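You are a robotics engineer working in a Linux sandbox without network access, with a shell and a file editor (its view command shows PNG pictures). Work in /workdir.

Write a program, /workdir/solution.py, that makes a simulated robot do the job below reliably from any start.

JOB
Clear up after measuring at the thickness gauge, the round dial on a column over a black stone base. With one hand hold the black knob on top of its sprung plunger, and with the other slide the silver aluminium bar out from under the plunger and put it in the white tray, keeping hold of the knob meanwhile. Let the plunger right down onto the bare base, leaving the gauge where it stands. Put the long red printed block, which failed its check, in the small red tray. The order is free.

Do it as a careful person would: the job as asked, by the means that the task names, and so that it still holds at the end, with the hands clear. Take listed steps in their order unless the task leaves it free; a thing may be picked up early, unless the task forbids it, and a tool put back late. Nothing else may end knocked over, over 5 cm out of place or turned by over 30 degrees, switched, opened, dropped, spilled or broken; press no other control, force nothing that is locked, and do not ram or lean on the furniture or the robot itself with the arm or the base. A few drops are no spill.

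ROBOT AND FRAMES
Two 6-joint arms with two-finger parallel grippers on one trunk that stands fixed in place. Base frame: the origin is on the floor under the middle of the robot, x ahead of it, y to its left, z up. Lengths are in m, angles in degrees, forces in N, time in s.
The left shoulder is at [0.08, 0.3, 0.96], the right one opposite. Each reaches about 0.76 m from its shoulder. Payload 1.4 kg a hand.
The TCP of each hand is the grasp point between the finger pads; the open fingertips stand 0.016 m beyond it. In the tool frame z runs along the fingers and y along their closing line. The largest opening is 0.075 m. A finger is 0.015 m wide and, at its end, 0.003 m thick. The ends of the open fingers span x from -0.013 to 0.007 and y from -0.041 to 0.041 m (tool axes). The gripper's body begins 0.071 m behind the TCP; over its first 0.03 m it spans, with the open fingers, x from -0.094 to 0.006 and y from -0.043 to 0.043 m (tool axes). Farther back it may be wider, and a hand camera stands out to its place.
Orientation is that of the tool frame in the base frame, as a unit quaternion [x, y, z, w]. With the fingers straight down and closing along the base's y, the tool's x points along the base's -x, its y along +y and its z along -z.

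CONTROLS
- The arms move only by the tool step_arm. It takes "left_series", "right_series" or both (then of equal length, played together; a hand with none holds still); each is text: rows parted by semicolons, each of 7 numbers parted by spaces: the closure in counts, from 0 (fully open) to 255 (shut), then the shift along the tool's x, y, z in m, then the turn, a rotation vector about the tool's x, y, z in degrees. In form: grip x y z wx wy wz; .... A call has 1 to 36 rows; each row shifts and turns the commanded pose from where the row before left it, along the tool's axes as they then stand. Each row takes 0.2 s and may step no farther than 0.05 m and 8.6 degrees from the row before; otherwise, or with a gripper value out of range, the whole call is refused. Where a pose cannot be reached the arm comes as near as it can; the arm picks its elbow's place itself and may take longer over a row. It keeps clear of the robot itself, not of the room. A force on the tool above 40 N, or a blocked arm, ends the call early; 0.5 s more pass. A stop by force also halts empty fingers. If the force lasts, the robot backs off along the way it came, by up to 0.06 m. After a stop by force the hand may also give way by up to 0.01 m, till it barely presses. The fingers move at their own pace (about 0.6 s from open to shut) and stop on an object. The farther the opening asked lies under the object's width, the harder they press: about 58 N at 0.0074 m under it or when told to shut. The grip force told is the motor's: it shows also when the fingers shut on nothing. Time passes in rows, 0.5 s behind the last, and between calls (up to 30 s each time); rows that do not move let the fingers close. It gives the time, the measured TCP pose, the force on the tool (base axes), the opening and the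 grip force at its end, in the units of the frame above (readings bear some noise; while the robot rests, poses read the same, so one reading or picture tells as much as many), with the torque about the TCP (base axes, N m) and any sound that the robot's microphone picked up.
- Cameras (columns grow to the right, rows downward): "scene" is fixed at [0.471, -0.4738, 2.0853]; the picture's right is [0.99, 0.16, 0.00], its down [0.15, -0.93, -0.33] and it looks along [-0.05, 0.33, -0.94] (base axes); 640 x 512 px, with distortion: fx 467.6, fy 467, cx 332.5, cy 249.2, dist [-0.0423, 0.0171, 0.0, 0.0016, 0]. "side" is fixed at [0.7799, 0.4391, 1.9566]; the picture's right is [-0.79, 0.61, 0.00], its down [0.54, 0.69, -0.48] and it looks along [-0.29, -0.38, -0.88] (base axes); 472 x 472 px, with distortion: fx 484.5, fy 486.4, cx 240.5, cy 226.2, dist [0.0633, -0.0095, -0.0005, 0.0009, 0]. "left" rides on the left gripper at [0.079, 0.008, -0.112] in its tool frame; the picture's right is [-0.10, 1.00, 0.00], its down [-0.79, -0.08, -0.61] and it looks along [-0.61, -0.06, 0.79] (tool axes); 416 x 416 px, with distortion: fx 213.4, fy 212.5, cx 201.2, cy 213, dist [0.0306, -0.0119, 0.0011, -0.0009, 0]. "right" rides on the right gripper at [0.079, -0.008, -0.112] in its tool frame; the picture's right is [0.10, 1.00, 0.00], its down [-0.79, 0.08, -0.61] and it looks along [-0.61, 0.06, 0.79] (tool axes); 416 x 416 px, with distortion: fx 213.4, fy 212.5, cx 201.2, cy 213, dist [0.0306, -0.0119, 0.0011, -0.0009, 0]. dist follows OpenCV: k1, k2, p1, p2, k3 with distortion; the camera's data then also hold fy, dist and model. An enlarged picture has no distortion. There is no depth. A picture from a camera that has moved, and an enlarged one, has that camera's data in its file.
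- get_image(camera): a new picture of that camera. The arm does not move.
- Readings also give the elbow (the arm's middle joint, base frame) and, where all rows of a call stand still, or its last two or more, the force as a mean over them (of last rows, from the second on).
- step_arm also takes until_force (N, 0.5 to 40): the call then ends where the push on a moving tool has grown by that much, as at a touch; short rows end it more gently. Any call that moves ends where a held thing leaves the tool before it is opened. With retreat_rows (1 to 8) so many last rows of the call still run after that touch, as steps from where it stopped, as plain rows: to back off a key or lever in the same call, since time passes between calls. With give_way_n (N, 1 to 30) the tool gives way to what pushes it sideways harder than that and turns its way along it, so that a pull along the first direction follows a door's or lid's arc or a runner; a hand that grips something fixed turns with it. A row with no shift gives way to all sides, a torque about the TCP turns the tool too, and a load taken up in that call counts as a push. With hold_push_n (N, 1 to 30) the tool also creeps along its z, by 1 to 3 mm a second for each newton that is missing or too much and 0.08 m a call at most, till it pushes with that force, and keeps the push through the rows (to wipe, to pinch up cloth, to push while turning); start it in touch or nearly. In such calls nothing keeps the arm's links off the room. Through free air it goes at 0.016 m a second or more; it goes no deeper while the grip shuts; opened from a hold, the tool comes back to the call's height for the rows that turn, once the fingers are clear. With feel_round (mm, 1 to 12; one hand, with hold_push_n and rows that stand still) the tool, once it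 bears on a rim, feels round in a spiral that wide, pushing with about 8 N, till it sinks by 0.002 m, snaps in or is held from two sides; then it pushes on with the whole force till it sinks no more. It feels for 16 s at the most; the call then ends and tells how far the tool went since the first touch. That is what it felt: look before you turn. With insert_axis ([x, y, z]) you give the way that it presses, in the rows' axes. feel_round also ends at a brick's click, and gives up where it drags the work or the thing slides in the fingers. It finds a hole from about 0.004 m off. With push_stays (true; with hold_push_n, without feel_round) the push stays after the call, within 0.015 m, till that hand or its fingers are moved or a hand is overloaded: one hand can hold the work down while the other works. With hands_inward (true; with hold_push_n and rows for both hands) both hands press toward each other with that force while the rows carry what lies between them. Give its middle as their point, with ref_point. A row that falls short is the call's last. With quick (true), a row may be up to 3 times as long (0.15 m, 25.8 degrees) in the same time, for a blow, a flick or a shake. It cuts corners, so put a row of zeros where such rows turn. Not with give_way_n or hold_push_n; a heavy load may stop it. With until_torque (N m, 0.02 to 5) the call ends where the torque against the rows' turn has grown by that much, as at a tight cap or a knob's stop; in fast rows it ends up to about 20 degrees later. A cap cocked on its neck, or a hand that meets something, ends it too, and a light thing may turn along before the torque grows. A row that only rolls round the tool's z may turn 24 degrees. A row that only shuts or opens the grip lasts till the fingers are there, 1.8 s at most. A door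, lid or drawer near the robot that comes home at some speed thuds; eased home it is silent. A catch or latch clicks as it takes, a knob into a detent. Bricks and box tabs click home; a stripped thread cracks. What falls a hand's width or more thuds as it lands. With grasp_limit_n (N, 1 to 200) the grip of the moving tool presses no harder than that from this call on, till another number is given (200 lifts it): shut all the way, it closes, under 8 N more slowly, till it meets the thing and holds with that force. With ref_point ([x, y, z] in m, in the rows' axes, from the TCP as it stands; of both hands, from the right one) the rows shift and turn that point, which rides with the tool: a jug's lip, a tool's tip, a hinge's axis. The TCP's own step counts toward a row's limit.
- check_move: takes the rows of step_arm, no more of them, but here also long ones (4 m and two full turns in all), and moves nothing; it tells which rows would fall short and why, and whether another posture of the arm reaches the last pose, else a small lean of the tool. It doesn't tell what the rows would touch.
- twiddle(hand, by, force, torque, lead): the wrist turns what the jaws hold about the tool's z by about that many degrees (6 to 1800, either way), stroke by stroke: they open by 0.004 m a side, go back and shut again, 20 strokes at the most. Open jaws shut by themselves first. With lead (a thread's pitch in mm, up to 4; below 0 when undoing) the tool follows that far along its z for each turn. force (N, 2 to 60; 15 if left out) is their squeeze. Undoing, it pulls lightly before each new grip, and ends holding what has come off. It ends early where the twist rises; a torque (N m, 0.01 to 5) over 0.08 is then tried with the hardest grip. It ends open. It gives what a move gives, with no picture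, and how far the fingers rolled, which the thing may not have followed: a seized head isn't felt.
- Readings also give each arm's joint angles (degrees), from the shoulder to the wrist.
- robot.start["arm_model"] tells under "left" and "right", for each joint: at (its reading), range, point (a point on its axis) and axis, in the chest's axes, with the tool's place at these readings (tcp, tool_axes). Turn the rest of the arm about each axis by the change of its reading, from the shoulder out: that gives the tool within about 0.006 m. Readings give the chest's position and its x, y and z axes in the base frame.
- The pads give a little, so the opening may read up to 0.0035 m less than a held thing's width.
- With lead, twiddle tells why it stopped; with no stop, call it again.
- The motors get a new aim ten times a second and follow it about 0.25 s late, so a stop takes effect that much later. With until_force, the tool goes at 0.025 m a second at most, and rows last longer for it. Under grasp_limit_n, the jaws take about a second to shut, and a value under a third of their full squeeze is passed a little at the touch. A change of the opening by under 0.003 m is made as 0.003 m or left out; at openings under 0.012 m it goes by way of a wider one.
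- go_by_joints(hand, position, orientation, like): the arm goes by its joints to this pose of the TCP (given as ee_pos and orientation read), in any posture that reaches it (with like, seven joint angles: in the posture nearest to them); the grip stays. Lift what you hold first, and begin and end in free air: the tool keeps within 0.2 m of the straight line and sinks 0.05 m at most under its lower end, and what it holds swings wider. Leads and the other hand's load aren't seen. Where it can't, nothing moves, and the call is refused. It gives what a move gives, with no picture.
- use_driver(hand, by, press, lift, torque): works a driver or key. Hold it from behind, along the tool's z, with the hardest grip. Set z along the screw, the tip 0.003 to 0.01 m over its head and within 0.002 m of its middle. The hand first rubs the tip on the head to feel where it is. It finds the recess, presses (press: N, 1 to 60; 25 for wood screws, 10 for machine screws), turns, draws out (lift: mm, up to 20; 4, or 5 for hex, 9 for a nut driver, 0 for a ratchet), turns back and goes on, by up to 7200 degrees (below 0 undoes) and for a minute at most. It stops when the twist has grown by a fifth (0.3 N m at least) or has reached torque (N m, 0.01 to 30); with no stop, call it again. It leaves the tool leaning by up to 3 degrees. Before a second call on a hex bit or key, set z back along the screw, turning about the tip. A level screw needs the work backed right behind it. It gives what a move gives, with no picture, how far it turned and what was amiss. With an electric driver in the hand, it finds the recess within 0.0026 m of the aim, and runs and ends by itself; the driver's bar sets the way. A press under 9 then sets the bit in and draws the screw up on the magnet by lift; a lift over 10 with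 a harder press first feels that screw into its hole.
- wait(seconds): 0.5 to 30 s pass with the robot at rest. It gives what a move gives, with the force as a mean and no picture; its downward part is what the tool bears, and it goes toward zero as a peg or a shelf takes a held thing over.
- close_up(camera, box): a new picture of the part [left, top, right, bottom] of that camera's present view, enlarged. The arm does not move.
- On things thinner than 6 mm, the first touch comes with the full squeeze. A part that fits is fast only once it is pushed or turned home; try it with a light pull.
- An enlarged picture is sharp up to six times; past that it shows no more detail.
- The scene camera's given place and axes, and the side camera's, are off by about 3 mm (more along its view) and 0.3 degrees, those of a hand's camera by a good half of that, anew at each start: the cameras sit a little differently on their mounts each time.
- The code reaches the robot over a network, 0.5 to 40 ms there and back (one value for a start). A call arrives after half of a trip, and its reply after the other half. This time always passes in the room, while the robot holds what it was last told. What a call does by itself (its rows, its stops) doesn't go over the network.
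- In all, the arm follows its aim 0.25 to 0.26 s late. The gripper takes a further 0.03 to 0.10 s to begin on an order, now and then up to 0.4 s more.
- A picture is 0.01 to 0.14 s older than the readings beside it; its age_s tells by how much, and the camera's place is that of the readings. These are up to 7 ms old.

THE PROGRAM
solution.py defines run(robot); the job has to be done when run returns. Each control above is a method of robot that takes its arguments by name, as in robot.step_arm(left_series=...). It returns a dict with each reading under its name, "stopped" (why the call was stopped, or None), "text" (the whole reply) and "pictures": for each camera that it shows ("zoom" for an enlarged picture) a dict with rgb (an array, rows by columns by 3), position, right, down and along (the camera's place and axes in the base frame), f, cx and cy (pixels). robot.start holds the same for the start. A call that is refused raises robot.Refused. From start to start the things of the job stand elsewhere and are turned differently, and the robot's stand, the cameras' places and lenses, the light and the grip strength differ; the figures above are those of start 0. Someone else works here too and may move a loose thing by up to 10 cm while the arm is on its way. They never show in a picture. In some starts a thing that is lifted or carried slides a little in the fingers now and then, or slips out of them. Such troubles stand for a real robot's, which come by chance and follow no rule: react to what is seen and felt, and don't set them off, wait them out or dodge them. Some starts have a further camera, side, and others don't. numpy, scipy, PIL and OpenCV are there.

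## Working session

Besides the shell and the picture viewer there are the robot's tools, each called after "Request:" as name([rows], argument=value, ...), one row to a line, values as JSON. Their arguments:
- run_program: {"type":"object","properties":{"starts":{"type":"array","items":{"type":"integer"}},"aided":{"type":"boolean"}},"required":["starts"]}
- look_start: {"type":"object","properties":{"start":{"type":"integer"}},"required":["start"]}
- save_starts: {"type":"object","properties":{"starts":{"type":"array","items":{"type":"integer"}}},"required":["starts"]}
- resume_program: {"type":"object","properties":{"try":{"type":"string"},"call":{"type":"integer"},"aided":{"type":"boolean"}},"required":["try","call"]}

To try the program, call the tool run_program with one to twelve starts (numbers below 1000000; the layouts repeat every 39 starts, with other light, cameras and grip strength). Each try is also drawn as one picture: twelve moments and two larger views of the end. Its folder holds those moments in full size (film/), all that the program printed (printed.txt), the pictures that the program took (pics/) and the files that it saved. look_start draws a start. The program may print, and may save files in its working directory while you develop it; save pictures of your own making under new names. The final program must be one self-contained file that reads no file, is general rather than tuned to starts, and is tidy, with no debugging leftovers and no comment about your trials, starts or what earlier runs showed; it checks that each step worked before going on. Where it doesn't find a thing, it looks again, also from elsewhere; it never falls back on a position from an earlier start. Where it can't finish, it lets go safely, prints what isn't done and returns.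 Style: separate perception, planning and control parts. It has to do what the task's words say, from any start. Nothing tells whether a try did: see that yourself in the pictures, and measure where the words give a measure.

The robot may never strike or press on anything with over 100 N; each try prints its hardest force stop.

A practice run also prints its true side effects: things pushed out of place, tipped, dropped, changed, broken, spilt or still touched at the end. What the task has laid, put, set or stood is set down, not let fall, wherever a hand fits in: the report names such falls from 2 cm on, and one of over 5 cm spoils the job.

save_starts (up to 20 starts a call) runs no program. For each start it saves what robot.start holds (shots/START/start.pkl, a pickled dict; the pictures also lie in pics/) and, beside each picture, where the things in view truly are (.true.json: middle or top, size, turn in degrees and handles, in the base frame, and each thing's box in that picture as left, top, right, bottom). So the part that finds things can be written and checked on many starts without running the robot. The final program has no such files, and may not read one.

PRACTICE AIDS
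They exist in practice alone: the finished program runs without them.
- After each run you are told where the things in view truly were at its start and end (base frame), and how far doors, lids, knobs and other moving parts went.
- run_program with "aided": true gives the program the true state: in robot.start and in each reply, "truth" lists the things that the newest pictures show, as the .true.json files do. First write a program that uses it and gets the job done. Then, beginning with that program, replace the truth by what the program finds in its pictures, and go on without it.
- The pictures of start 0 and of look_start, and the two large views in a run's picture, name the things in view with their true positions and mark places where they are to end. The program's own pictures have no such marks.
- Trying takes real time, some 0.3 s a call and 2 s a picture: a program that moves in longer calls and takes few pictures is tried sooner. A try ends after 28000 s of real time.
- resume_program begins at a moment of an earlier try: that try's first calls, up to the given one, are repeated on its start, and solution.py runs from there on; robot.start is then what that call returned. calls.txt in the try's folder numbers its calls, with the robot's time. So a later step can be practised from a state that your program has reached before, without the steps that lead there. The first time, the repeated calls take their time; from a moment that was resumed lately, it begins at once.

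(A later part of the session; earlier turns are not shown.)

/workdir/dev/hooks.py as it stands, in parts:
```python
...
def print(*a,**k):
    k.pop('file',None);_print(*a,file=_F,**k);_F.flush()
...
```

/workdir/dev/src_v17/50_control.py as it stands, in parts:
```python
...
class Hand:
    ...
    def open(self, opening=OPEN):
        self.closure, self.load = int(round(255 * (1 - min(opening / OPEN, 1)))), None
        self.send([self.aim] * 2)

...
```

View /workdir/runs/020_start782/film.png

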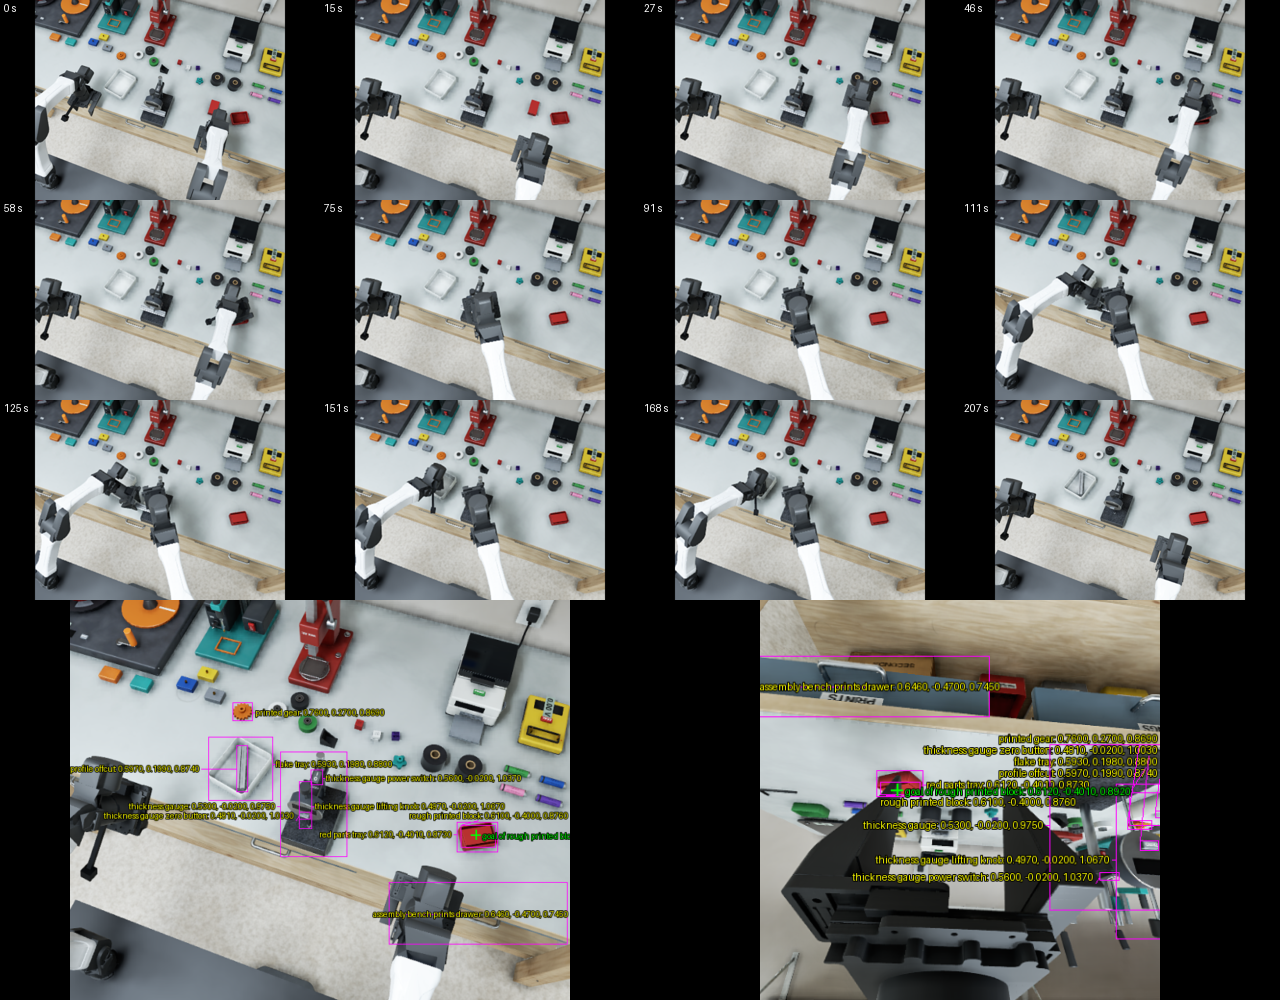

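Request:
run_program(starts=[792,793,794,795,796,797,798,799,800,801,802,803])

```text
start 792: the program ran to its end; ended at 201 s after 162 calls; force stops 0; side effects: none; picture: runs/021_start792/film.png
truly, at the start (base frame, m): thickness gauge lifting knob middle [0.497, 0.03, 1.087], slid to 0.0195 (shut 0.0, open 0.04); profile offcut middle [0.502, 0.04, 0.91], turned -90.0 degrees; flake tray middle [0.637, 0.346, 0.88], turned -78.0 degrees; rough printed block middle [0.545, -0.214, 0.872], turned -180.0 degrees; red parts tray middle [0.541, -0.359, 0.873], turned -6.0 degrees; thickness gauge middle [0.53, 0.03, 0.975], turned -90.0 degrees; thickness gauge zero button middle [0.48, 0.03, 1.003], slid to -0.0 (shut 0.0, open 0.003); assembly bench prints drawer middle [0.646, -0.42, 0.745], slid to 0.0 (shut 0.0, open 0.33); assembly bench fittings drawer middle [0.646, 0.13, 0.745], slid to 0.0 (shut 0.0, open 0.33); thickness gauge power switch middle [0.56, 0.03, 1.037], turned to -12.0 degrees (shut -12.0, open 12.0); printed gear middle [0.76, 0.32, 0.869], turned -90.0 degrees; ribbon roll middle [0.78, -0.29, 0.881], turned -90.0 degrees; battery cell middle [0.765, -0.41, 0.869], turned -90.0 degrees; ribbon roll middle [0.78, -0.2, 0.881], turned -90.0 degrees; printed knob middle [0.75, -0.12, 0.871], turned -90.0 degrees; printed housing middle [0.78, 0.41, 0.869], turned -90.0 degrees
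truly, at the end (base frame, m): thickness gauge lifting knob middle [0.497, 0.03, 1.067], slid to -0.0 (shut 0.0, open 0.04); profile offcut middle [0.639, 0.347, 0.874], turned -17.0 degrees; flake tray middle [0.637, 0.346, 0.88], turned -78.0 degrees; rough printed block middle [0.544, -0.359, 0.876], turned 86.0 degrees; red parts tray middle [0.544, -0.359, 0.873], turned -5.0 degrees; thickness gauge zero button middle [0.48, 0.03, 1.003], slid to -0.0 (shut 0.0, open 0.003); thickness gauge middle [0.53, 0.03, 0.975], turned -90.0 degrees; thickness gauge power switch middle [0.56, 0.03, 1.037], turned to -12.0 degrees (shut -12.0, open 12.0); assembly bench prints drawer middle [0.646, -0.42, 0.745], slid to 0.0 (shut 0.0, open 0.33); assembly bench fittings drawer middle [0.646, 0.13, 0.745], slid to 0.0 (shut 0.0, open 0.33); printed gear middle [0.76, 0.32, 0.869], turned -90.0 degrees
truly, parts that move: thickness gauge lifting knob slides from 0 (shut) to 40 (open) mm: 19.5 at the start, -0 to 31.6 on the way, -0 at the end; thickness gauge zero button slides from 0 (shut) to 3 (open) mm: -0 at the start, -0 to -0 on the way, -0 at the end; assembly bench prints drawer slides from 0 (shut) to 330 (open) mm: 0 at the start, 0 to 0 on the way, 0 at the end; assembly bench fittings drawer slides from 0 (shut) to 330 (open) mm: 0 at the start, 0 to 0 on the way, 0 at the end; thickness gauge power switch turns from -12 (shut) to 12 (open) degrees: -12 at the start, -12 to -12 on the way, -12 at the end; second printed roller bearing slides from 0 (shut) to 6 (open) mm: 0 at the start, 0 to 0 on the way, 0 at the end; first printed roller bearing slides from 0 (shut) to 6 (open) mm: 0 at the start, 0 to 0 on the way, 0 at the end; third printed roller bearing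 slides from 0 (shut) to 6 (open) mm: 0 at the start, 0 to 0 on the way, 0 at the end

start 793: the program ran to its end; ended at 59 s after 50 calls; force stops 0; side effects: none; picture: runs/021_start793/film.png
truly, at the start (base frame, m): thickness gauge lifting knob middle [0.655, -0.401, 1.087], slid to 0.0195 (shut 0.0, open 0.04); profile offcut middle [0.666, -0.398, 0.91], turned -135.0 degrees; flake tray middle [0.827, -0.245, 0.88], turned -109.0 degrees; rough printed block middle [0.41, -0.683, 0.872], turned 41.0 degrees; red parts tray middle [0.508, -0.791, 0.873], turned 133.0 degrees; thickness gauge zero button middle [0.644, -0.389, 1.003], slid to -0.0 (shut 0.0, open 0.003); thickness gauge middle [0.679, -0.424, 0.975], turned -135.0 degrees; thickness gauge power switch middle [0.7, -0.445, 1.037], turned to -12.0 degrees (shut -12.0, open 12.0)
truly, at the end (base frame, m): thickness gauge lifting knob middle [0.655, -0.401, 1.087], slid to 0.0195 (shut 0.0, open 0.04); profile offcut middle [0.666, -0.398, 0.91], turned -135.0 degrees; flake tray middle [0.827, -0.245, 0.88], turned -109.0 degrees; rough printed block middle [0.502, -0.783, 0.876], turned 44.0 degrees; red parts tray middle [0.505, -0.783, 0.873], turned 134.0 degrees; thickness gauge zero button middle [0.644, -0.389, 1.003], slid to -0.0 (shut 0.0, open 0.003); thickness gauge middle [0.679, -0.424, 0.975], turned -135.0 degrees; thickness gauge power switch middle [0.7, -0.445, 1.037], turned to -12.0 degrees (shut -12.0, open 12.0)
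truly, parts that move: thickness gauge lifting knob slides from 0 (shut) to 40 (open) mm: 19.5 at the start, 19.5 to 19.5 on the way, 19.5 at the end; thickness gauge zero button slides from 0 (shut) to 3 (open) mm: -0 at the start, -0 to -0 on the way, -0 at the end; thickness gauge power switch turns from -12 (shut) to 12 (open) degrees: -12 at the start, -12 to -12 on the way, -12 at the end; assembly bench prints drawer slides from 0 (shut) to 330 (open) mm: 0 at the start, 0 to 0 on the way, 0 at the end; tag printer print button slides from 0 (shut) to 3 (open) mm: -0 at the start, -0 to -0 on the way, -0 at the end; cell tester cradle spring contact slides from 0 (shut) to 5 (open) mm: -0 at the start, -0 to -0 on the way, -0 at the end; tag printer power switch turns from -12 (shut) to 12 (open) degrees: -12 at the start, -12 to -12 on the way, -12 at the end
Not done: clearing the gauge, because the hands cannot reach both the knob and the bar.

start 794: the program ran to its end; ended at 333 s after 226 calls; force stops 0; side effects: none; picture: runs/021_start794/film.png
truly, at the start (base frame, m): thickness gauge lifting knob middle [0.497, -0.02, 1.087], slid to 0.0195 (shut 0.0, open 0.04); profile offcut middle [0.502, -0.01, 0.91], turned -90.0 degrees; flake tray middle [0.525, 0.32, 0.88], turned 105.0 degrees; rough printed block middle [0.578, -0.208, 0.872], turned -82.0 degrees; red parts tray middle [0.56, -0.471, 0.873], turned 167.0 degrees; thickness gauge middle [0.53, -0.02, 0.975], turned -90.0 degrees; thickness gauge zero button middle [0.48, -0.02, 1.003], slid to -0.0 (shut 0.0, open 0.003); assembly bench prints drawer middle [0.646, -0.47, 0.745], slid to 0.0 (shut 0.0, open 0.33); assembly bench fittings drawer middle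 [0.646, 0.08, 0.745], slid to 0.0 (shut 0.0, open 0.33); thickness gauge power switch middle [0.56, -0.02, 1.037], turned to -12.0 degrees (shut -12.0, open 12.0); printed gear middle [0.76, 0.27, 0.869], turned -90.0 degrees; printed knob middle [0.75, -0.17, 0.871], turned -90.0 degrees; ribbon roll middle [0.78, -0.34, 0.881], turned -90.0 degrees; ribbon roll middle [0.78, -0.25, 0.881], turned -90.0 degrees; printed housing middle [0.78, 0.36, 0.869], turned -90.0 degrees; battery cell middle [0.765, -0.46, 0.869], turned -90.0 degrees
truly, at the end (base frame, m): thickness gauge lifting knob middle [0.497, -0.02, 1.067], slid to -0.0 (shut 0.0, open 0.04); profile offcut middle [0.526, 0.321, 0.874], turned -21.0 degrees; flake tray middle [0.525, 0.32, 0.88], turned 105.0 degrees; rough printed block middle [0.563, -0.474, 0.876], turned -105.0 degrees; red parts tray middle [0.563, -0.471, 0.873], turned 166.0 degrees; thickness gauge zero button middle [0.48, -0.02, 1.003], slid to -0.0 (shut 0.0, open 0.003); thickness gauge power switch middle [0.56, -0.02, 1.037], turned to -12.0 degrees (shut -12.0, open 12.0); thickness gauge middle [0.53, -0.02, 0.975], turned -90.0 degrees; assembly bench prints drawer middle [0.646, -0.47, 0.745], slid to 0.0 (shut 0.0, open 0.33); printed gear middle [0.76, 0.27, 0.869], turned -90.0 degrees
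truly, parts that move: thickness gauge lifting knob slides from 0 (shut) to 40 (open) mm: 19.5 at the start, -0 to 30.1 on the way, -0 at the end; thickness gauge zero button slides from 0 (shut) to 3 (open) mm: -0 at the start, -0 to -0 on the way, -0 at the end; assembly bench prints drawer slides from 0 (shut) to 330 (open) mm: 0 at the start, 0 to 0 on the way, 0 at the end; assembly bench fittings drawer slides from 0 (shut) to 330 (open) mm: 0 at the start, 0 to 0 on the way, 0 at the end; thickness gauge power switch turns from -12 (shut) to 12 (open) degrees: -12 at the start, -12 to -12 on the way, -12 at the end; second printed roller bearing slides from 0 (shut) to 6 (open) mm: 0 at the start, 0 to 0 on the way, 0 at the end; first printed roller bearing slides from 0 (shut) to 6 (open) mm: 0 at the start, 0 to 0 on the way, 0 at the end; third printed roller bearing slides from 0 (shut) to 6 (open) mm: 0 at the start, 0 to 0 on the way, 0 at the end

start 795: the program ran to its end; ended at 227 s after 167 calls; force stops 0; side effects: none; picture: runs/021_start795/film.png
truly, at the start (base frame, m): thickness gauge lifting knob middle [0.497, 0.08, 1.087], slid to 0.0195 (shut 0.0, open 0.04); profile offcut middle [0.502, 0.09, 0.91], turned -90.0 degrees; flake tray middle [0.526, 0.38, 0.88], turned 68.0 degrees; rough printed block middle [0.641, -0.085, 0.872], turned 30.0 degrees; red parts tray middle [0.546, -0.327, 0.873], turned -75.0 degrees; thickness gauge middle [0.53, 0.08, 0.975], turned -90.0 degrees; assembly bench prints drawer middle [0.646, -0.37, 0.745], slid to 0.0 (shut 0.0, open 0.33); assembly bench fittings drawer middle [0.646, 0.18, 0.745], slid to 0.0 (shut 0.0, open 0.33); thickness gauge power switch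 middle [0.56, 0.08, 1.037], turned to -12.0 degrees (shut -12.0, open 12.0); printed gear middle [0.76, 0.37, 0.869], turned -90.0 degrees; battery cell middle [0.765, -0.36, 0.869], turned -90.0 degrees; ribbon roll middle [0.78, -0.24, 0.881], turned -90.0 degrees; first printed roller bearing middle [0.79, 0.28, 0.879], slid to 0.0 (shut 0.0, open 0.006); printed roller middle [0.79, 0.28, 0.868], turned -90.0 degrees; printed bracket middle [0.75, 0.12, 0.877], turned -90.0 degrees; battery cell middle [0.765, -0.45, 0.869], turned -90.0 degrees
truly, at the end (base frame, m): thickness gauge lifting knob middle [0.497, 0.08, 1.067], slid to -0.0 (shut 0.0, open 0.04); profile offcut middle [0.528, 0.384, 0.874], turned 12.0 degrees; flake tray middle [0.526, 0.38, 0.88], turned 68.0 degrees; rough printed block middle [0.543, -0.33, 0.876], turned 13.0 degrees; red parts tray middle [0.546, -0.327, 0.873], turned -75.0 degrees; thickness gauge zero button middle [0.48, 0.08, 1.003], slid to -0.0 (shut 0.0, open 0.003); thickness gauge middle [0.53, 0.08, 0.975], turned -90.0 degrees; thickness gauge power switch middle [0.56, 0.08, 1.037], turned to -12.0 degrees (shut -12.0, open 12.0); assembly bench prints drawer middle [0.646, -0.37, 0.745], slid to 0.0 (shut 0.0, open 0.33); assembly bench fittings drawer middle [0.646, 0.18, 0.745], slid to 0.0 (shut 0.0, open 0.33); printed gear middle [0.76, 0.37, 0.869], turned -90.0 degrees
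truly, parts that move: thickness gauge lifting knob slides from 0 (shut) to 40 (open) mm: 19.5 at the start, -0 to 32.8 on the way, -0 at the end; assembly bench prints drawer slides from 0 (shut) to 330 (open) mm: 0 at the start, 0 to 0 on the way, 0 at the end; assembly bench fittings drawer slides from 0 (shut) to 330 (open) mm: 0 at the start, 0 to 0 on the way, 0 at the end; thickness gauge power switch turns from -12 (shut) to 12 (open) degrees: -12 at the start, -12 to -12 on the way, -12 at the end; first printed roller bearing slides from 0 (shut) to 6 (open) mm: 0 at the start, 0 to 0 on the way, 0 at the end; thickness gauge zero button slides from 0 (shut) to 3 (open) mm: -0 at the start, -0 to -0 on the way, -0 at the end; second printed roller bearing slides from 0 (shut) to 6 (open) mm: 0 at the start, 0 to 0 on the way, 0 at the end; third printed roller bearing slides from 0 (shut) to 6 (open) mm: 0 at the start, 0 to 0 on the way, 0 at the end

start 796: the program ran to its end; ended at 247 s after 166 calls; force stops 0; side effects: none; picture: runs/021_start796/film.png
truly, at the start (base frame, m): thickness gauge lifting knob middle [0.547, 0.08, 1.087], slid to 0.0195 (shut 0.0, open 0.04); profile offcut middle [0.552, 0.09, 0.91], turned -90.0 degrees; flake tray middle [0.555, 0.403, 0.88], turned 107.0 degrees; rough printed block middle [0.576, -0.189, 0.872], turned 139.0 degrees; red parts tray middle [0.697, -0.198, 0.873], turned 77.0 degrees; thickness gauge zero button middle [0.53, 0.08, 1.003], slid to -0.0 (shut 0.0, open 0.003); thickness gauge middle [0.58, 0.08, 0.975], turned -90.0 degrees; assembly bench prints drawer middle [0.696, -0.37, 0.745], slid to 0.0 (shut 0.0, open 0.33); thickness gauge power switch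 middle [0.61, 0.08, 1.037], turned to -12.0 degrees (shut -12.0, open 12.0); assembly bench fittings drawer middle [0.696, 0.18, 0.745], slid to 0.0 (shut 0.0, open 0.33); printed gear middle [0.81, 0.37, 0.869], turned -90.0 degrees; battery cell middle [0.815, -0.36, 0.869], turned -90.0 degrees; printed bracket middle [0.8, 0.12, 0.877], turned -90.0 degrees; ribbon roll middle [0.83, -0.24, 0.881], turned -90.0 degrees; first printed roller bearing middle [0.84, 0.28, 0.879], slid to 0.0 (shut 0.0, open 0.006); printed roller middle [0.84, 0.28, 0.868], turned -90.0 degrees
truly, at the end (base frame, m): thickness gauge lifting knob middle [0.547, 0.08, 1.067], slid to -0.0 (shut 0.0, open 0.04); profile offcut middle [0.558, 0.404, 0.874], turned -12.0 degrees; flake tray middle [0.555, 0.403, 0.88], turned 107.0 degrees; rough printed block middle [0.694, -0.197, 0.876], turned 165.0 degrees; red parts tray middle [0.697, -0.197, 0.873], turned 77.0 degrees; thickness gauge zero button middle [0.531, 0.08, 1.003], slid to -0.0 (shut 0.0, open 0.003); thickness gauge middle [0.58, 0.08, 0.975], turned -90.0 degrees; thickness gauge power switch middle [0.61, 0.08, 1.037], turned to -12.0 degrees (shut -12.0, open 12.0)
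truly, parts that move: thickness gauge lifting knob slides from 0 (shut) to 40 (open) mm: 19.5 at the start, 0 to 35 on the way, -0 at the end; thickness gauge zero button slides from 0 (shut) to 3 (open) mm: -0 at the start, -0 to -0 on the way, -0 at the end; assembly bench prints drawer slides from 0 (shut) to 330 (open) mm: 0 at the start, 0 to 0 on the way, 0 at the end; thickness gauge power switch turns from -12 (shut) to 12 (open) degrees: -12 at the start, -12 to -12 on the way, -12 at the end; assembly bench fittings drawer slides from 0 (shut) to 330 (open) mm: 0 at the start, 0 to 0 on the way, 0 at the end; first printed roller bearing slides from 0 (shut) to 6 (open) mm: 0 at the start, 0 to 0 on the way, 0 at the end; second printed roller bearing slides from 0 (shut) to 6 (open) mm: 0 at the start, 0 to 0 on the way, 0 at the end; third printed roller bearing slides from 0 (shut) to 6 (open) mm: 0 at the start, 0 to 0 on the way, 0 at the end

start 797: the program ran to its end; ended at 41 s after 53 calls; force stops 0; side effects: none; picture: runs/021_start797/film.png
truly, at the start (base frame, m): thickness gauge lifting knob middle [0.597, -0.37, 1.087], slid to 0.0195 (shut 0.0, open 0.04); profile offcut middle [0.602, -0.36, 0.91], turned -90.0 degrees; flake tray middle [0.656, -0.075, 0.88], turned 99.0 degrees; rough printed block middle [0.704, -0.662, 0.872], turned -157.0 degrees; red parts tray middle [0.592, -0.74, 0.873], turned 117.0 degrees; assembly bench swatches drawer middle [0.746, 0.28, 0.745], slid to 0.0 (shut 0.0, open 0.33)
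truly, at the end (base frame, m): thickness gauge lifting knob middle [0.597, -0.37, 1.087], slid to 0.0195 (shut 0.0, open 0.04); profile offcut middle [0.602, -0.36, 0.91], turned -90.0 degrees; flake tray middle [0.656, -0.075, 0.88], turned 99.0 degrees; rough printed block middle [0.704, -0.662, 0.872], turned -157.0 degrees; red parts tray middle [0.592, -0.74, 0.873], turned 117.0 degrees; thickness gauge zero button middle [0.58, -0.37, 1.003], slid to -0.0 (shut 0.0, open 0.003); thickness gauge middle [0.63, -0.37, 0.975], turned -90.0 degrees; thickness gauge power switch middle [0.66, -0.37, 1.037], turned to -12.0 degrees (shut -12.0, open 12.0)
truly, parts that move: thickness gauge lifting knob slides from 0 (shut) to 40 (open) mm: 19.5 at the start, 19.5 to 19.5 on the way, 19.5 at the end; assembly bench swatches drawer slides from 0 (shut) to 330 (open) mm: 0 at the start, 0 to 0 on the way, 0 at the end; thickness gauge zero button slides from 0 (shut) to 3 (open) mm: -0 at the start, -0 to -0 on the way, -0 at the end; thickness gauge power switch turns from -12 (shut) to 12 (open) degrees: -12 at the start, -12 to -12 on the way, -12 at the end
Not done: putting the block in the red tray, because the block is out of reach.
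Not done: clearing the gauge, because the hands cannot reach both the knob and the bar.

start 798: the program ran to its end; ended at 207 s after 152 calls; force stops 0; side effects: none; picture: runs/021_start798/film.png
truly, at the start (base frame, m): thickness gauge lifting knob middle [0.497, 0.03, 1.087], slid to 0.0195 (shut 0.0, open 0.04); profile offcut middle [0.502, 0.04, 0.91], turned -90.0 degrees; flake tray middle [0.682, 0.194, 0.88], turned 178.0 degrees; rough printed block middle [0.561, -0.161, 0.872], turned 48.0 degrees; red parts tray middle [0.61, -0.265, 0.873], turned -57.0 degrees; thickness gauge middle [0.53, 0.03, 0.975], turned -90.0 degrees; thickness gauge zero button middle [0.48, 0.03, 1.003], slid to -0.0 (shut 0.0, open 0.003); assembly bench prints drawer middle [0.646, -0.42, 0.745], slid to 0.0 (shut 0.0, open 0.33); assembly bench fittings drawer middle [0.646, 0.13, 0.745], slid to 0.0 (shut 0.0, open 0.33); thickness gauge power switch middle [0.56, 0.03, 1.037], turned to -12.0 degrees (shut -12.0, open 12.0); printed gear middle [0.76, 0.32, 0.869], turned -90.0 degrees; ribbon roll middle [0.78, -0.29, 0.881], turned -90.0 degrees; battery cell middle [0.765, -0.41, 0.869], turned -90.0 degrees; ribbon roll middle [0.78, -0.2, 0.881], turned -90.0 degrees; printed knob middle [0.75, -0.12, 0.871], turned -90.0 degrees; first printed roller bearing middle [0.79, 0.23, 0.879], slid to 0.0 (shut 0.0, open 0.006)
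truly, at the end (base frame, m): thickness gauge lifting knob middle [0.497, 0.03, 1.067], slid to -0.0 (shut 0.0, open 0.04); profile offcut middle [0.687, 0.195, 0.874], turned -51.0 degrees; flake tray middle [0.683, 0.194, 0.88], turned 179.0 degrees; rough printed block middle [0.606, -0.263, 0.876], turned 35.0 degrees; red parts tray middle [0.606, -0.263, 0.873], turned -54.0 degrees; thickness gauge zero button middle [0.48, 0.03, 1.003], slid to -0.0 (shut 0.0, open 0.003); thickness gauge middle [0.53, 0.03, 0.975], turned -90.0 degrees; thickness gauge power switch middle [0.56, 0.03, 1.037], turned to -12.0 degrees (shut -12.0, open 12.0); assembly bench prints drawer middle [0.646, -0.42, 0.745], slid to 0.0 (shut 0.0, open 0.33); assembly bench fittings drawer middle [0.646, 0.13, 0.745], slid to 0.0 (shut 0.0, open 0.33); printed gear middle [0.76, 0.32, 0.869], turned -90.0 degrees
truly, parts that move: thickness gauge lifting knob slides from 0 (shut) to 40 (open) mm: 19.5 at the start, -0 to 30.8 on the way, -0 at the end; thickness gauge zero button slides from 0 (shut) to 3 (open) mm: -0 at the start, -0 to -0 on the way, -0 at the end; assembly bench prints drawer slides from 0 (shut) to 330 (open) mm: 0 at the start, 0 to 0 on the way, 0 at the end; assembly bench fittings drawer slides from 0 (shut) to 330 (open) mm: 0 at the start, 0 to 0 on the way, 0 at the end; thickness gauge power switch turns from -12 (shut) to 12 (open) degrees: -12 at the start, -12 to -12 on the way, -12 at the end; first printed roller bearing slides from 0 (shut) to 6 (open) mm: 0 at the start, 0 to 0 on the way, 0 at the end; second printed roller bearing slides from 0 (shut) to 6 (open) mm: 0 at the start, 0 to 0 on the way, 0 at the end; third printed roller bearing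 slides from 0 (shut) to 6 (open) mm: 0 at the start, 0 to 0 on the way, 0 at the end

start 799: the program ran to its end; ended at 183 s after 161 calls; force stops 0; side effects: none; picture: runs/021_start799/film.png
truly, at the start (base frame, m): thickness gauge lifting knob middle [0.497, -0.02, 1.087], slid to 0.0195 (shut 0.0, open 0.04); profile offcut middle [0.502, -0.01, 0.91], turned -90.0 degrees; flake tray middle [0.582, 0.236, 0.88], turned -84.0 degrees; rough printed block middle [0.646, -0.352, 0.872], turned 164.0 degrees; red parts tray middle [0.607, -0.247, 0.873], turned 15.0 degrees; thickness gauge middle [0.53, -0.02, 0.975], turned -90.0 degrees; thickness gauge zero button middle [0.48, -0.02, 1.003], slid to -0.0 (shut 0.0, open 0.003); assembly bench prints drawer middle [0.646, -0.47, 0.745], slid to 0.0 (shut 0.0, open 0.33); thickness gauge power switch middle [0.56, -0.02, 1.037], turned to -12.0 degrees (shut -12.0, open 12.0); assembly bench fittings drawer middle [0.646, 0.08, 0.745], slid to 0.0 (shut 0.0, open 0.33); printed gear middle [0.76, 0.27, 0.869], turned -90.0 degrees; printed knob middle [0.75, -0.17, 0.871], turned -90.0 degrees; ribbon roll middle [0.78, -0.34, 0.881], turned -90.0 degrees; ribbon roll middle [0.78, -0.25, 0.881], turned -90.0 degrees; printed housing middle [0.78, 0.36, 0.869], turned -90.0 degrees; battery cell middle [0.765, -0.46, 0.869], turned -90.0 degrees
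truly, at the end (base frame, m): thickness gauge lifting knob middle [0.497, -0.02, 1.067], slid to -0.0 (shut 0.0, open 0.04); profile offcut middle [0.585, 0.237, 0.874], turned -27.0 degrees; flake tray middle [0.582, 0.236, 0.88], turned -85.0 degrees; rough printed block middle [0.611, -0.243, 0.876], turned 105.0 degrees; red parts tray middle [0.612, -0.246, 0.873], turned 16.0 degrees; thickness gauge zero button middle [0.48, -0.02, 1.003], slid to -0.0 (shut 0.0, open 0.003); thickness gauge middle [0.53, -0.02, 0.975], turned -90.0 degrees; thickness gauge power switch middle [0.56, -0.02, 1.037], turned to -12.0 degrees (shut -12.0, open 12.0); assembly bench prints drawer middle [0.646, -0.47, 0.745], slid to 0.0 (shut 0.0, open 0.33)
truly, parts that move: thickness gauge lifting knob slides from 0 (shut) to 40 (open) mm: 19.5 at the start, -0 to 32.9 on the way, -0 at the end; thickness gauge zero button slides from 0 (shut) to 3 (open) mm: -0 at the start, -0 to -0 on the way, -0 at the end; assembly bench prints drawer slides from 0 (shut) to 330 (open) mm: 0 at the start, 0 to 0 on the way, 0 at the end; thickness gauge power switch turns from -12 (shut) to 12 (open) degrees: -12 at the start, -12 to -12 on the way, -12 at the end; assembly bench fittings drawer slides from 0 (shut) to 330 (open) mm: 0 at the start, 0 to 0 on the way, 0 at the end; tag printer power switch turns from -12 (shut) to 12 (open) degrees: -12 at the start, -12 to -12 on the way, -12 at the end; second printed roller bearing slides from 0 (shut) to 6 (open) mm: 0 at the start, 0 to 0 on the way, 0 at the end; first printed roller bearing slides from 0 (shut) to 6 (open) mm: 0 at the start, 0 to 0 on the way, 0 at the end

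start 800: the program ran to its end; ended at 182 s after 142 calls; force stops 0; side effects: none; picture: runs/021_start800/film.png
truly, at the start (base frame, m): thickness gauge lifting knob middle [0.497, 0.03, 1.087], slid to 0.0195 (shut 0.0, open 0.04); profile offcut middle [0.502, 0.04, 0.91], turned -90.0 degrees; flake tray middle [0.559, 0.386, 0.88], turned 169.0 degrees; rough printed block middle [0.537, -0.241, 0.872], turned -32.0 degrees; red parts tray middle [0.53, -0.349, 0.873], turned -124.0 degrees; thickness gauge middle [0.53, 0.03, 0.975], turned -90.0 degrees; thickness gauge zero button middle [0.48, 0.03, 1.003], slid to -0.0 (shut 0.0, open 0.003); assembly bench prints drawer middle [0.646, -0.42, 0.745], slid to 0.0 (shut 0.0, open 0.33); assembly bench fittings drawer middle [0.646, 0.13, 0.745], slid to 0.0 (shut 0.0, open 0.33); thickness gauge power switch middle [0.56, 0.03, 1.037], turned to -12.0 degrees (shut -12.0, open 12.0); printed gear middle [0.76, 0.32, 0.869], turned -90.0 degrees; ribbon roll middle [0.78, -0.29, 0.881], turned -90.0 degrees; battery cell middle [0.765, -0.41, 0.869], turned -90.0 degrees; second printed housing brass insert middle [0.78, 0.41, 0.881], slid to 0.0 (shut 0.0, open 0.006); printed housing middle [0.78, 0.41, 0.869], turned -90.0 degrees; first printed roller bearing middle [0.79, 0.23, 0.879], slid to 0.0 (shut 0.0, open 0.006)
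truly, at the end (base frame, m): thickness gauge lifting knob middle [0.497, 0.03, 1.067], slid to -0.0 (shut 0.0, open 0.04); profile offcut middle [0.559, 0.389, 0.874], turned 47.0 degrees; flake tray middle [0.559, 0.386, 0.88], turned 169.0 degrees; rough printed block middle [0.531, -0.348, 0.876], turned -35.0 degrees; red parts tray middle [0.531, -0.347, 0.873], turned -126.0 degrees; thickness gauge zero button middle [0.48, 0.03, 1.003], slid to -0.0 (shut 0.0, open 0.003); thickness gauge middle [0.53, 0.03, 0.975], turned -90.0 degrees; thickness gauge power switch middle [0.56, 0.03, 1.037], turned to -12.0 degrees (shut -12.0, open 12.0); assembly bench prints drawer middle [0.646, -0.42, 0.745], slid to 0.0 (shut 0.0, open 0.33); assembly bench fittings drawer middle [0.646, 0.13, 0.745], slid to 0.0 (shut 0.0, open 0.33); printed gear middle [0.76, 0.32, 0.869], turned -90.0 degrees
truly, parts that move: thickness gauge lifting knob slides from 0 (shut) to 40 (open) mm: 19.5 at the start, -0 to 31.3 on the way, -0 at the end; thickness gauge zero button slides from 0 (shut) to 3 (open) mm: -0 at the start, -0 to -0 on the way, -0 at the end; assembly bench prints drawer slides from 0 (shut) to 330 (open) mm: 0 at the start, 0 to 0 on the way, 0 at the end; assembly bench fittings drawer slides from 0 (shut) to 330 (open) mm: 0 at the start, 0 to 0 on the way, 0 at the end; thickness gauge power switch turns from -12 (shut) to 12 (open) degrees: -12 at the start, -12 to -12 on the way, -12 at the end; second printed housing brass insert slides from 0 (shut) to 6 (open) mm: 0 at the start, 0 to 0 on the way, 0 at the end; first printed roller bearing slides from 0 (shut) to 6 (open) mm: 0 at the start, 0 to 0 on the way, 0 at the end; second printed roller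 bearing slides from 0 (shut) to 6 (open) mm: 0 at the start, 0 to 0 on the way, 0 at the end

start 801: the program ran to its end; ended at 189 s after 151 calls; force stops 0; side effects: none; picture: runs/021_start801/film.png
truly, at the start (base frame, m): thickness gauge lifting knob middle [0.497, 0.03, 1.087], slid to 0.0195 (shut 0.0, open 0.04); profile offcut middle [0.502, 0.04, 0.91], turned -90.0 degrees; flake tray middle [0.554, 0.409, 0.88], turned -83.0 degrees; rough printed block middle [0.677, -0.142, 0.872], turned -79.0 degrees; red parts tray middle [0.67, -0.318, 0.873], turned 160.0 degrees; thickness gauge middle [0.53, 0.03, 0.975], turned -90.0 degrees; thickness gauge zero button middle [0.48, 0.03, 1.003], slid to -0.0 (shut 0.0, open 0.003); assembly bench prints drawer middle [0.646, -0.42, 0.745], slid to 0.0 (shut 0.0, open 0.33); assembly bench fittings drawer middle [0.646, 0.13, 0.745], slid to 0.0 (shut 0.0, open 0.33); thickness gauge power switch middle [0.56, 0.03, 1.037], turned to -12.0 degrees (shut -12.0, open 12.0); printed gear middle [0.76, 0.32, 0.869], turned -90.0 degrees; ribbon roll middle [0.78, -0.29, 0.881], turned -90.0 degrees; battery cell middle [0.765, -0.41, 0.869], turned -90.0 degrees; printed housing middle [0.78, 0.41, 0.869], turned -90.0 degrees; ribbon roll middle [0.78, -0.2, 0.881], turned -90.0 degrees; printed knob middle [0.75, -0.12, 0.871], turned -90.0 degrees
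truly, at the end (base frame, m): thickness gauge lifting knob middle [0.497, 0.03, 1.067], slid to -0.0 (shut 0.0, open 0.04); profile offcut middle [0.555, 0.412, 0.874], turned 37.0 degrees; flake tray middle [0.554, 0.409, 0.88], turned -83.0 degrees; rough printed block middle [0.676, -0.32, 0.876], turned -107.0 degrees; red parts tray middle [0.674, -0.319, 0.873], turned 162.0 degrees; thickness gauge zero button middle [0.48, 0.03, 1.003], slid to -0.0 (shut 0.0, open 0.003); thickness gauge middle [0.53, 0.03, 0.975], turned -90.0 degrees; thickness gauge power switch middle [0.56, 0.03, 1.037], turned to -12.0 degrees (shut -12.0, open 12.0); assembly bench prints drawer middle [0.646, -0.42, 0.745], slid to 0.0 (shut 0.0, open 0.33); assembly bench fittings drawer middle [0.646, 0.13, 0.745], slid to 0.0 (shut 0.0, open 0.33); printed gear middle [0.76, 0.32, 0.869], turned -90.0 degrees
truly, parts that move: thickness gauge lifting knob slides from 0 (shut) to 40 (open) mm: 19.5 at the start, -0 to 33.3 on the way, -0 at the end; thickness gauge zero button slides from 0 (shut) to 3 (open) mm: -0 at the start, -0 to -0 on the way, -0 at the end; assembly bench prints drawer slides from 0 (shut) to 330 (open) mm: 0 at the start, 0 to 0 on the way, 0 at the end; assembly bench fittings drawer slides from 0 (shut) to 330 (open) mm: 0 at the start, 0 to 0 on the way, 0 at the end; thickness gauge power switch turns from -12 (shut) to 12 (open) degrees: -12 at the start, -12 to -12 on the way, -12 at the end; cell tester cradle spring contact slides from 0 (shut) to 5 (open) mm: -0 at the start, -0 to -0 on the way, -0 at the end; second printed roller bearing slides from 0 (shut) to 6 (open) mm: 0 at the start, 0 to 0 on the way, 0 at the end; first printed roller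 bearing slides from 0 (shut) to 6 (open) mm: 0 at the start, 0 to 0 on the way, 0 at the end

start 802: the program ran to its end; ended at 191 s after 151 calls; force stops 0; side effects: none; picture: runs/021_start802/film.png
truly, at the start (base frame, m): thickness gauge lifting knob middle [0.547, 0.03, 1.087], slid to 0.0195 (shut 0.0, open 0.04); profile offcut middle [0.552, 0.04, 0.91], turned -90.0 degrees; flake tray middle [0.676, 0.372, 0.88], turned 118.0 degrees; rough printed block middle [0.562, -0.161, 0.872], turned 113.0 degrees; red parts tray middle [0.643, -0.415, 0.873], turned -54.0 degrees; thickness gauge zero button middle [0.53, 0.03, 1.003], slid to -0.0 (shut 0.0, open 0.003); thickness gauge middle [0.58, 0.03, 0.975], turned -90.0 degrees; assembly bench prints drawer middle [0.696, -0.42, 0.745], slid to 0.0 (shut 0.0, open 0.33); assembly bench fittings drawer middle [0.696, 0.13, 0.745], slid to 0.0 (shut 0.0, open 0.33); thickness gauge power switch middle [0.61, 0.03, 1.037], turned to -12.0 degrees (shut -12.0, open 12.0); printed gear middle [0.81, 0.32, 0.869], turned -90.0 degrees; battery cell middle [0.815, -0.41, 0.869], turned -90.0 degrees; ribbon roll middle [0.83, -0.29, 0.881], turned -90.0 degrees; printed knob middle [0.8, -0.12, 0.871], turned -90.0 degrees; ribbon roll middle [0.83, -0.2, 0.881], turned -90.0 degrees; printed housing middle [0.83, 0.41, 0.869], turned -90.0 degrees
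truly, at the end (base frame, m): thickness gauge lifting knob middle [0.547, 0.03, 1.067], slid to -0.0 (shut 0.0, open 0.04); profile offcut middle [0.678, 0.373, 0.874], turned 2.0 degrees; flake tray middle [0.676, 0.372, 0.88], turned 118.0 degrees; rough printed block middle [0.636, -0.411, 0.876], turned 38.0 degrees; red parts tray middle [0.641, -0.411, 0.873], turned -52.0 degrees; thickness gauge zero button middle [0.53, 0.03, 1.003], slid to -0.0 (shut 0.0, open 0.003); thickness gauge middle [0.58, 0.03, 0.975], turned -90.0 degrees; thickness gauge power switch middle [0.61, 0.03, 1.037], turned to -12.0 degrees (shut -12.0, open 12.0)
truly, parts that move: thickness gauge lifting knob slides from 0 (shut) to 40 (open) mm: 19.5 at the start, -0 to 30.7 on the way, -0 at the end; thickness gauge zero button slides from 0 (shut) to 3 (open) mm: -0 at the start, -0 to -0 on the way, -0 at the end; assembly bench prints drawer slides from 0 (shut) to 330 (open) mm: 0 at the start, 0 to 0 on the way, 0 at the end; assembly bench fittings drawer slides from 0 (shut) to 330 (open) mm: 0 at the start, 0 to 0 on the way, 0 at the end; thickness gauge power switch turns from -12 (shut) to 12 (open) degrees: -12 at the start, -12 to -12 on the way, -12 at the end; cell tester cradle spring contact slides from 0 (shut) to 5 (open) mm: -0 at the start, -0 to -0 on the way, -0 at the end; second printed roller bearing slides from 0 (shut) to 6 (open) mm: 0 at the start, 0 to 0 on the way, 0 at the end; first printed roller bearing slides from 0 (shut) to 6 (open) mm: 0 at the start, 0 to 0 on the way, 0 at the end

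start 803: the program ran to its end; ended at 189 s after 162 calls; force stops 0; side effects: none; picture: runs/021_start803/film.png
truly, at the start (base frame, m): thickness gauge lifting knob middle [0.547, 0.03, 1.087], slid to 0.0195 (shut 0.0, open 0.04); profile offcut middle [0.552, 0.04, 0.91], turned -90.0 degrees; flake tray middle [0.641, 0.369, 0.88], turned -176.0 degrees; rough printed block middle [0.649, -0.214, 0.872], turned -66.0 degrees; red parts tray middle [0.701, -0.375, 0.873], turned 168.0 degrees; thickness gauge middle [0.58, 0.03, 0.975], turned -90.0 degrees; assembly bench prints drawer middle [0.696, -0.42, 0.745], slid to 0.0 (shut 0.0, open 0.33); assembly bench fittings drawer middle [0.696, 0.13, 0.745], slid to 0.0 (shut 0.0, open 0.33); thickness gauge power switch middle [0.61, 0.03, 1.037], turned to -12.0 degrees (shut -12.0, open 12.0); printed gear middle [0.81, 0.32, 0.869], turned -90.0 degrees; battery cell middle [0.815, -0.41, 0.869], turned -90.0 degrees; ribbon roll middle [0.83, -0.29, 0.881], turned -90.0 degrees; printed knob middle [0.8, -0.12, 0.871], turned -90.0 degrees; ribbon roll middle [0.83, -0.2, 0.881], turned -90.0 degrees; printed housing middle [0.83, 0.41, 0.869], turned -90.0 degrees; first printed roller bearing middle [0.84, 0.23, 0.879], slid to 0.0 (shut 0.0, open 0.006)
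truly, at the end (base frame, m): thickness gauge lifting knob middle [0.547, 0.03, 1.067], slid to -0.0 (shut 0.0, open 0.04); profile offcut middle [0.646, 0.375, 0.874], turned 53.0 degrees; flake tray middle [0.642, 0.37, 0.88], turned -176.0 degrees; rough printed block middle [0.697, -0.374, 0.876], turned -100.0 degrees; red parts tray middle [0.695, -0.374, 0.873], turned 171.0 degrees; thickness gauge zero button middle [0.53, 0.03, 1.003], slid to -0.0 (shut 0.0, open 0.003); thickness gauge middle [0.58, 0.03, 0.975], turned -90.0 degrees; thickness gauge power switch middle [0.61, 0.03, 1.037], turned to -12.0 degrees (shut -12.0, open 12.0)
truly, parts that move: thickness gauge lifting knob slides from 0 (shut) to 40 (open) mm: 19.5 at the start, -0 to 32.3 on the way, -0 at the end; assembly bench prints drawer slides from 0 (shut) to 330 (open) mm: 0 at the start, 0 to 0 on the way, 0 at the end; assembly bench fittings drawer slides from 0 (shut) to 330 (open) mm: 0 at the start, 0 to 0 on the way, 0 at the end; thickness gauge power switch turns from -12 (shut) to 12 (open) degrees: -12 at the start, -12 to -12 on the way, -12 at the end; first printed roller bearing slides from 0 (shut) to 6 (open) mm: 0 at the start, 0 to 0 on the way, 0 at the end; thickness gauge zero button slides from 0 (shut) to 3 (open) mm: -0 at the start, -0 to -0 on the way, -0 at the end; tag printer print button slides from 0 (shut) to 3 (open) mm: -0 at the start, -0 to -0 on the way, -0 at the end; cell tester cradle spring contact slides from 0 (shut) to 5 (open) mm: -0 at the start, -0 to -0 on the way, -0 at the end
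```

View /workdir/runs/021_start794/film.png

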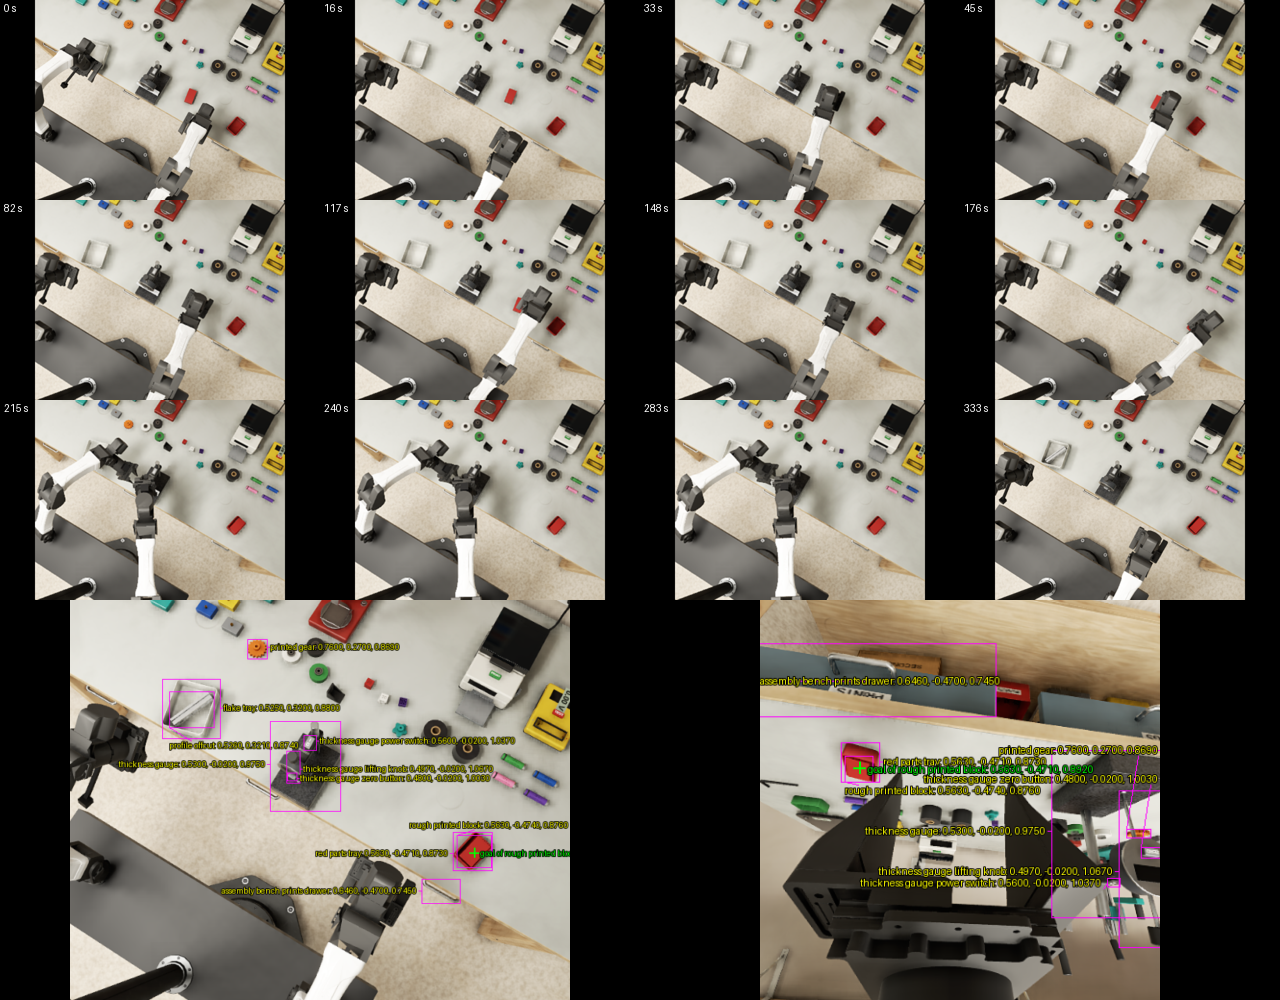

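```bash
cd /workdir/runs/021_start794; ls; head -5 calls.txt | cut -c1-220; grep -n "grasp_limit" calls.txt | cut -c1-110; grep -ic "thud\|left the tool" calls.txt
```

```text
calls.txt
film
film.png
pics
printed.txt
solution.py
1 2.3 s step_arm
2 4.4 s step_arm
3 5.4 s step_arm
4 5.4 s close_up
5 8.3 s close_up
0
```

```bash
cd /workdir/runs/021_start794; export OMP_NUM_THREADS=1; python - <<'EOF'
import glob,cv2,numpy as np,os
fs=sorted(glob.glob('pics/*.png'));print(len(fs),[os.path.basename(f) for f in fs[:8]])
calls=[l.split() for l in open('calls.txt')];ts=[float(c[1]) for c in calls if c[3]=='close_up']
z=[f for f in fs if 'zoom' in f];print(len(z),len(ts))
ims=[]
for f,t in zip(z,ts):
    if 20<t<185:
        im=cv2.resize(cv2.imread(f),(210,210),interpolation=cv2.INTER_AREA);cv2.putText(im,'%.0f'%t,(3,16),0,0.55,(255,0,255),2);ims.append(im)
while len(ims)%7: ims.append(np.zeros_like(ims[0]))
cv2.imwrite('/workdir/view/a.png',np.vstack([np.hstack(ims[i:i+7]) for i in range(0,len(ims),7)]))
EOF
```

```text
72 ['000_left.png', '000_right.png', '000_scene.png', '000_side.png', '005_zoom.png', '006_zoom.png', '007_zoom.png', '008_zoom.png']
68 68
```

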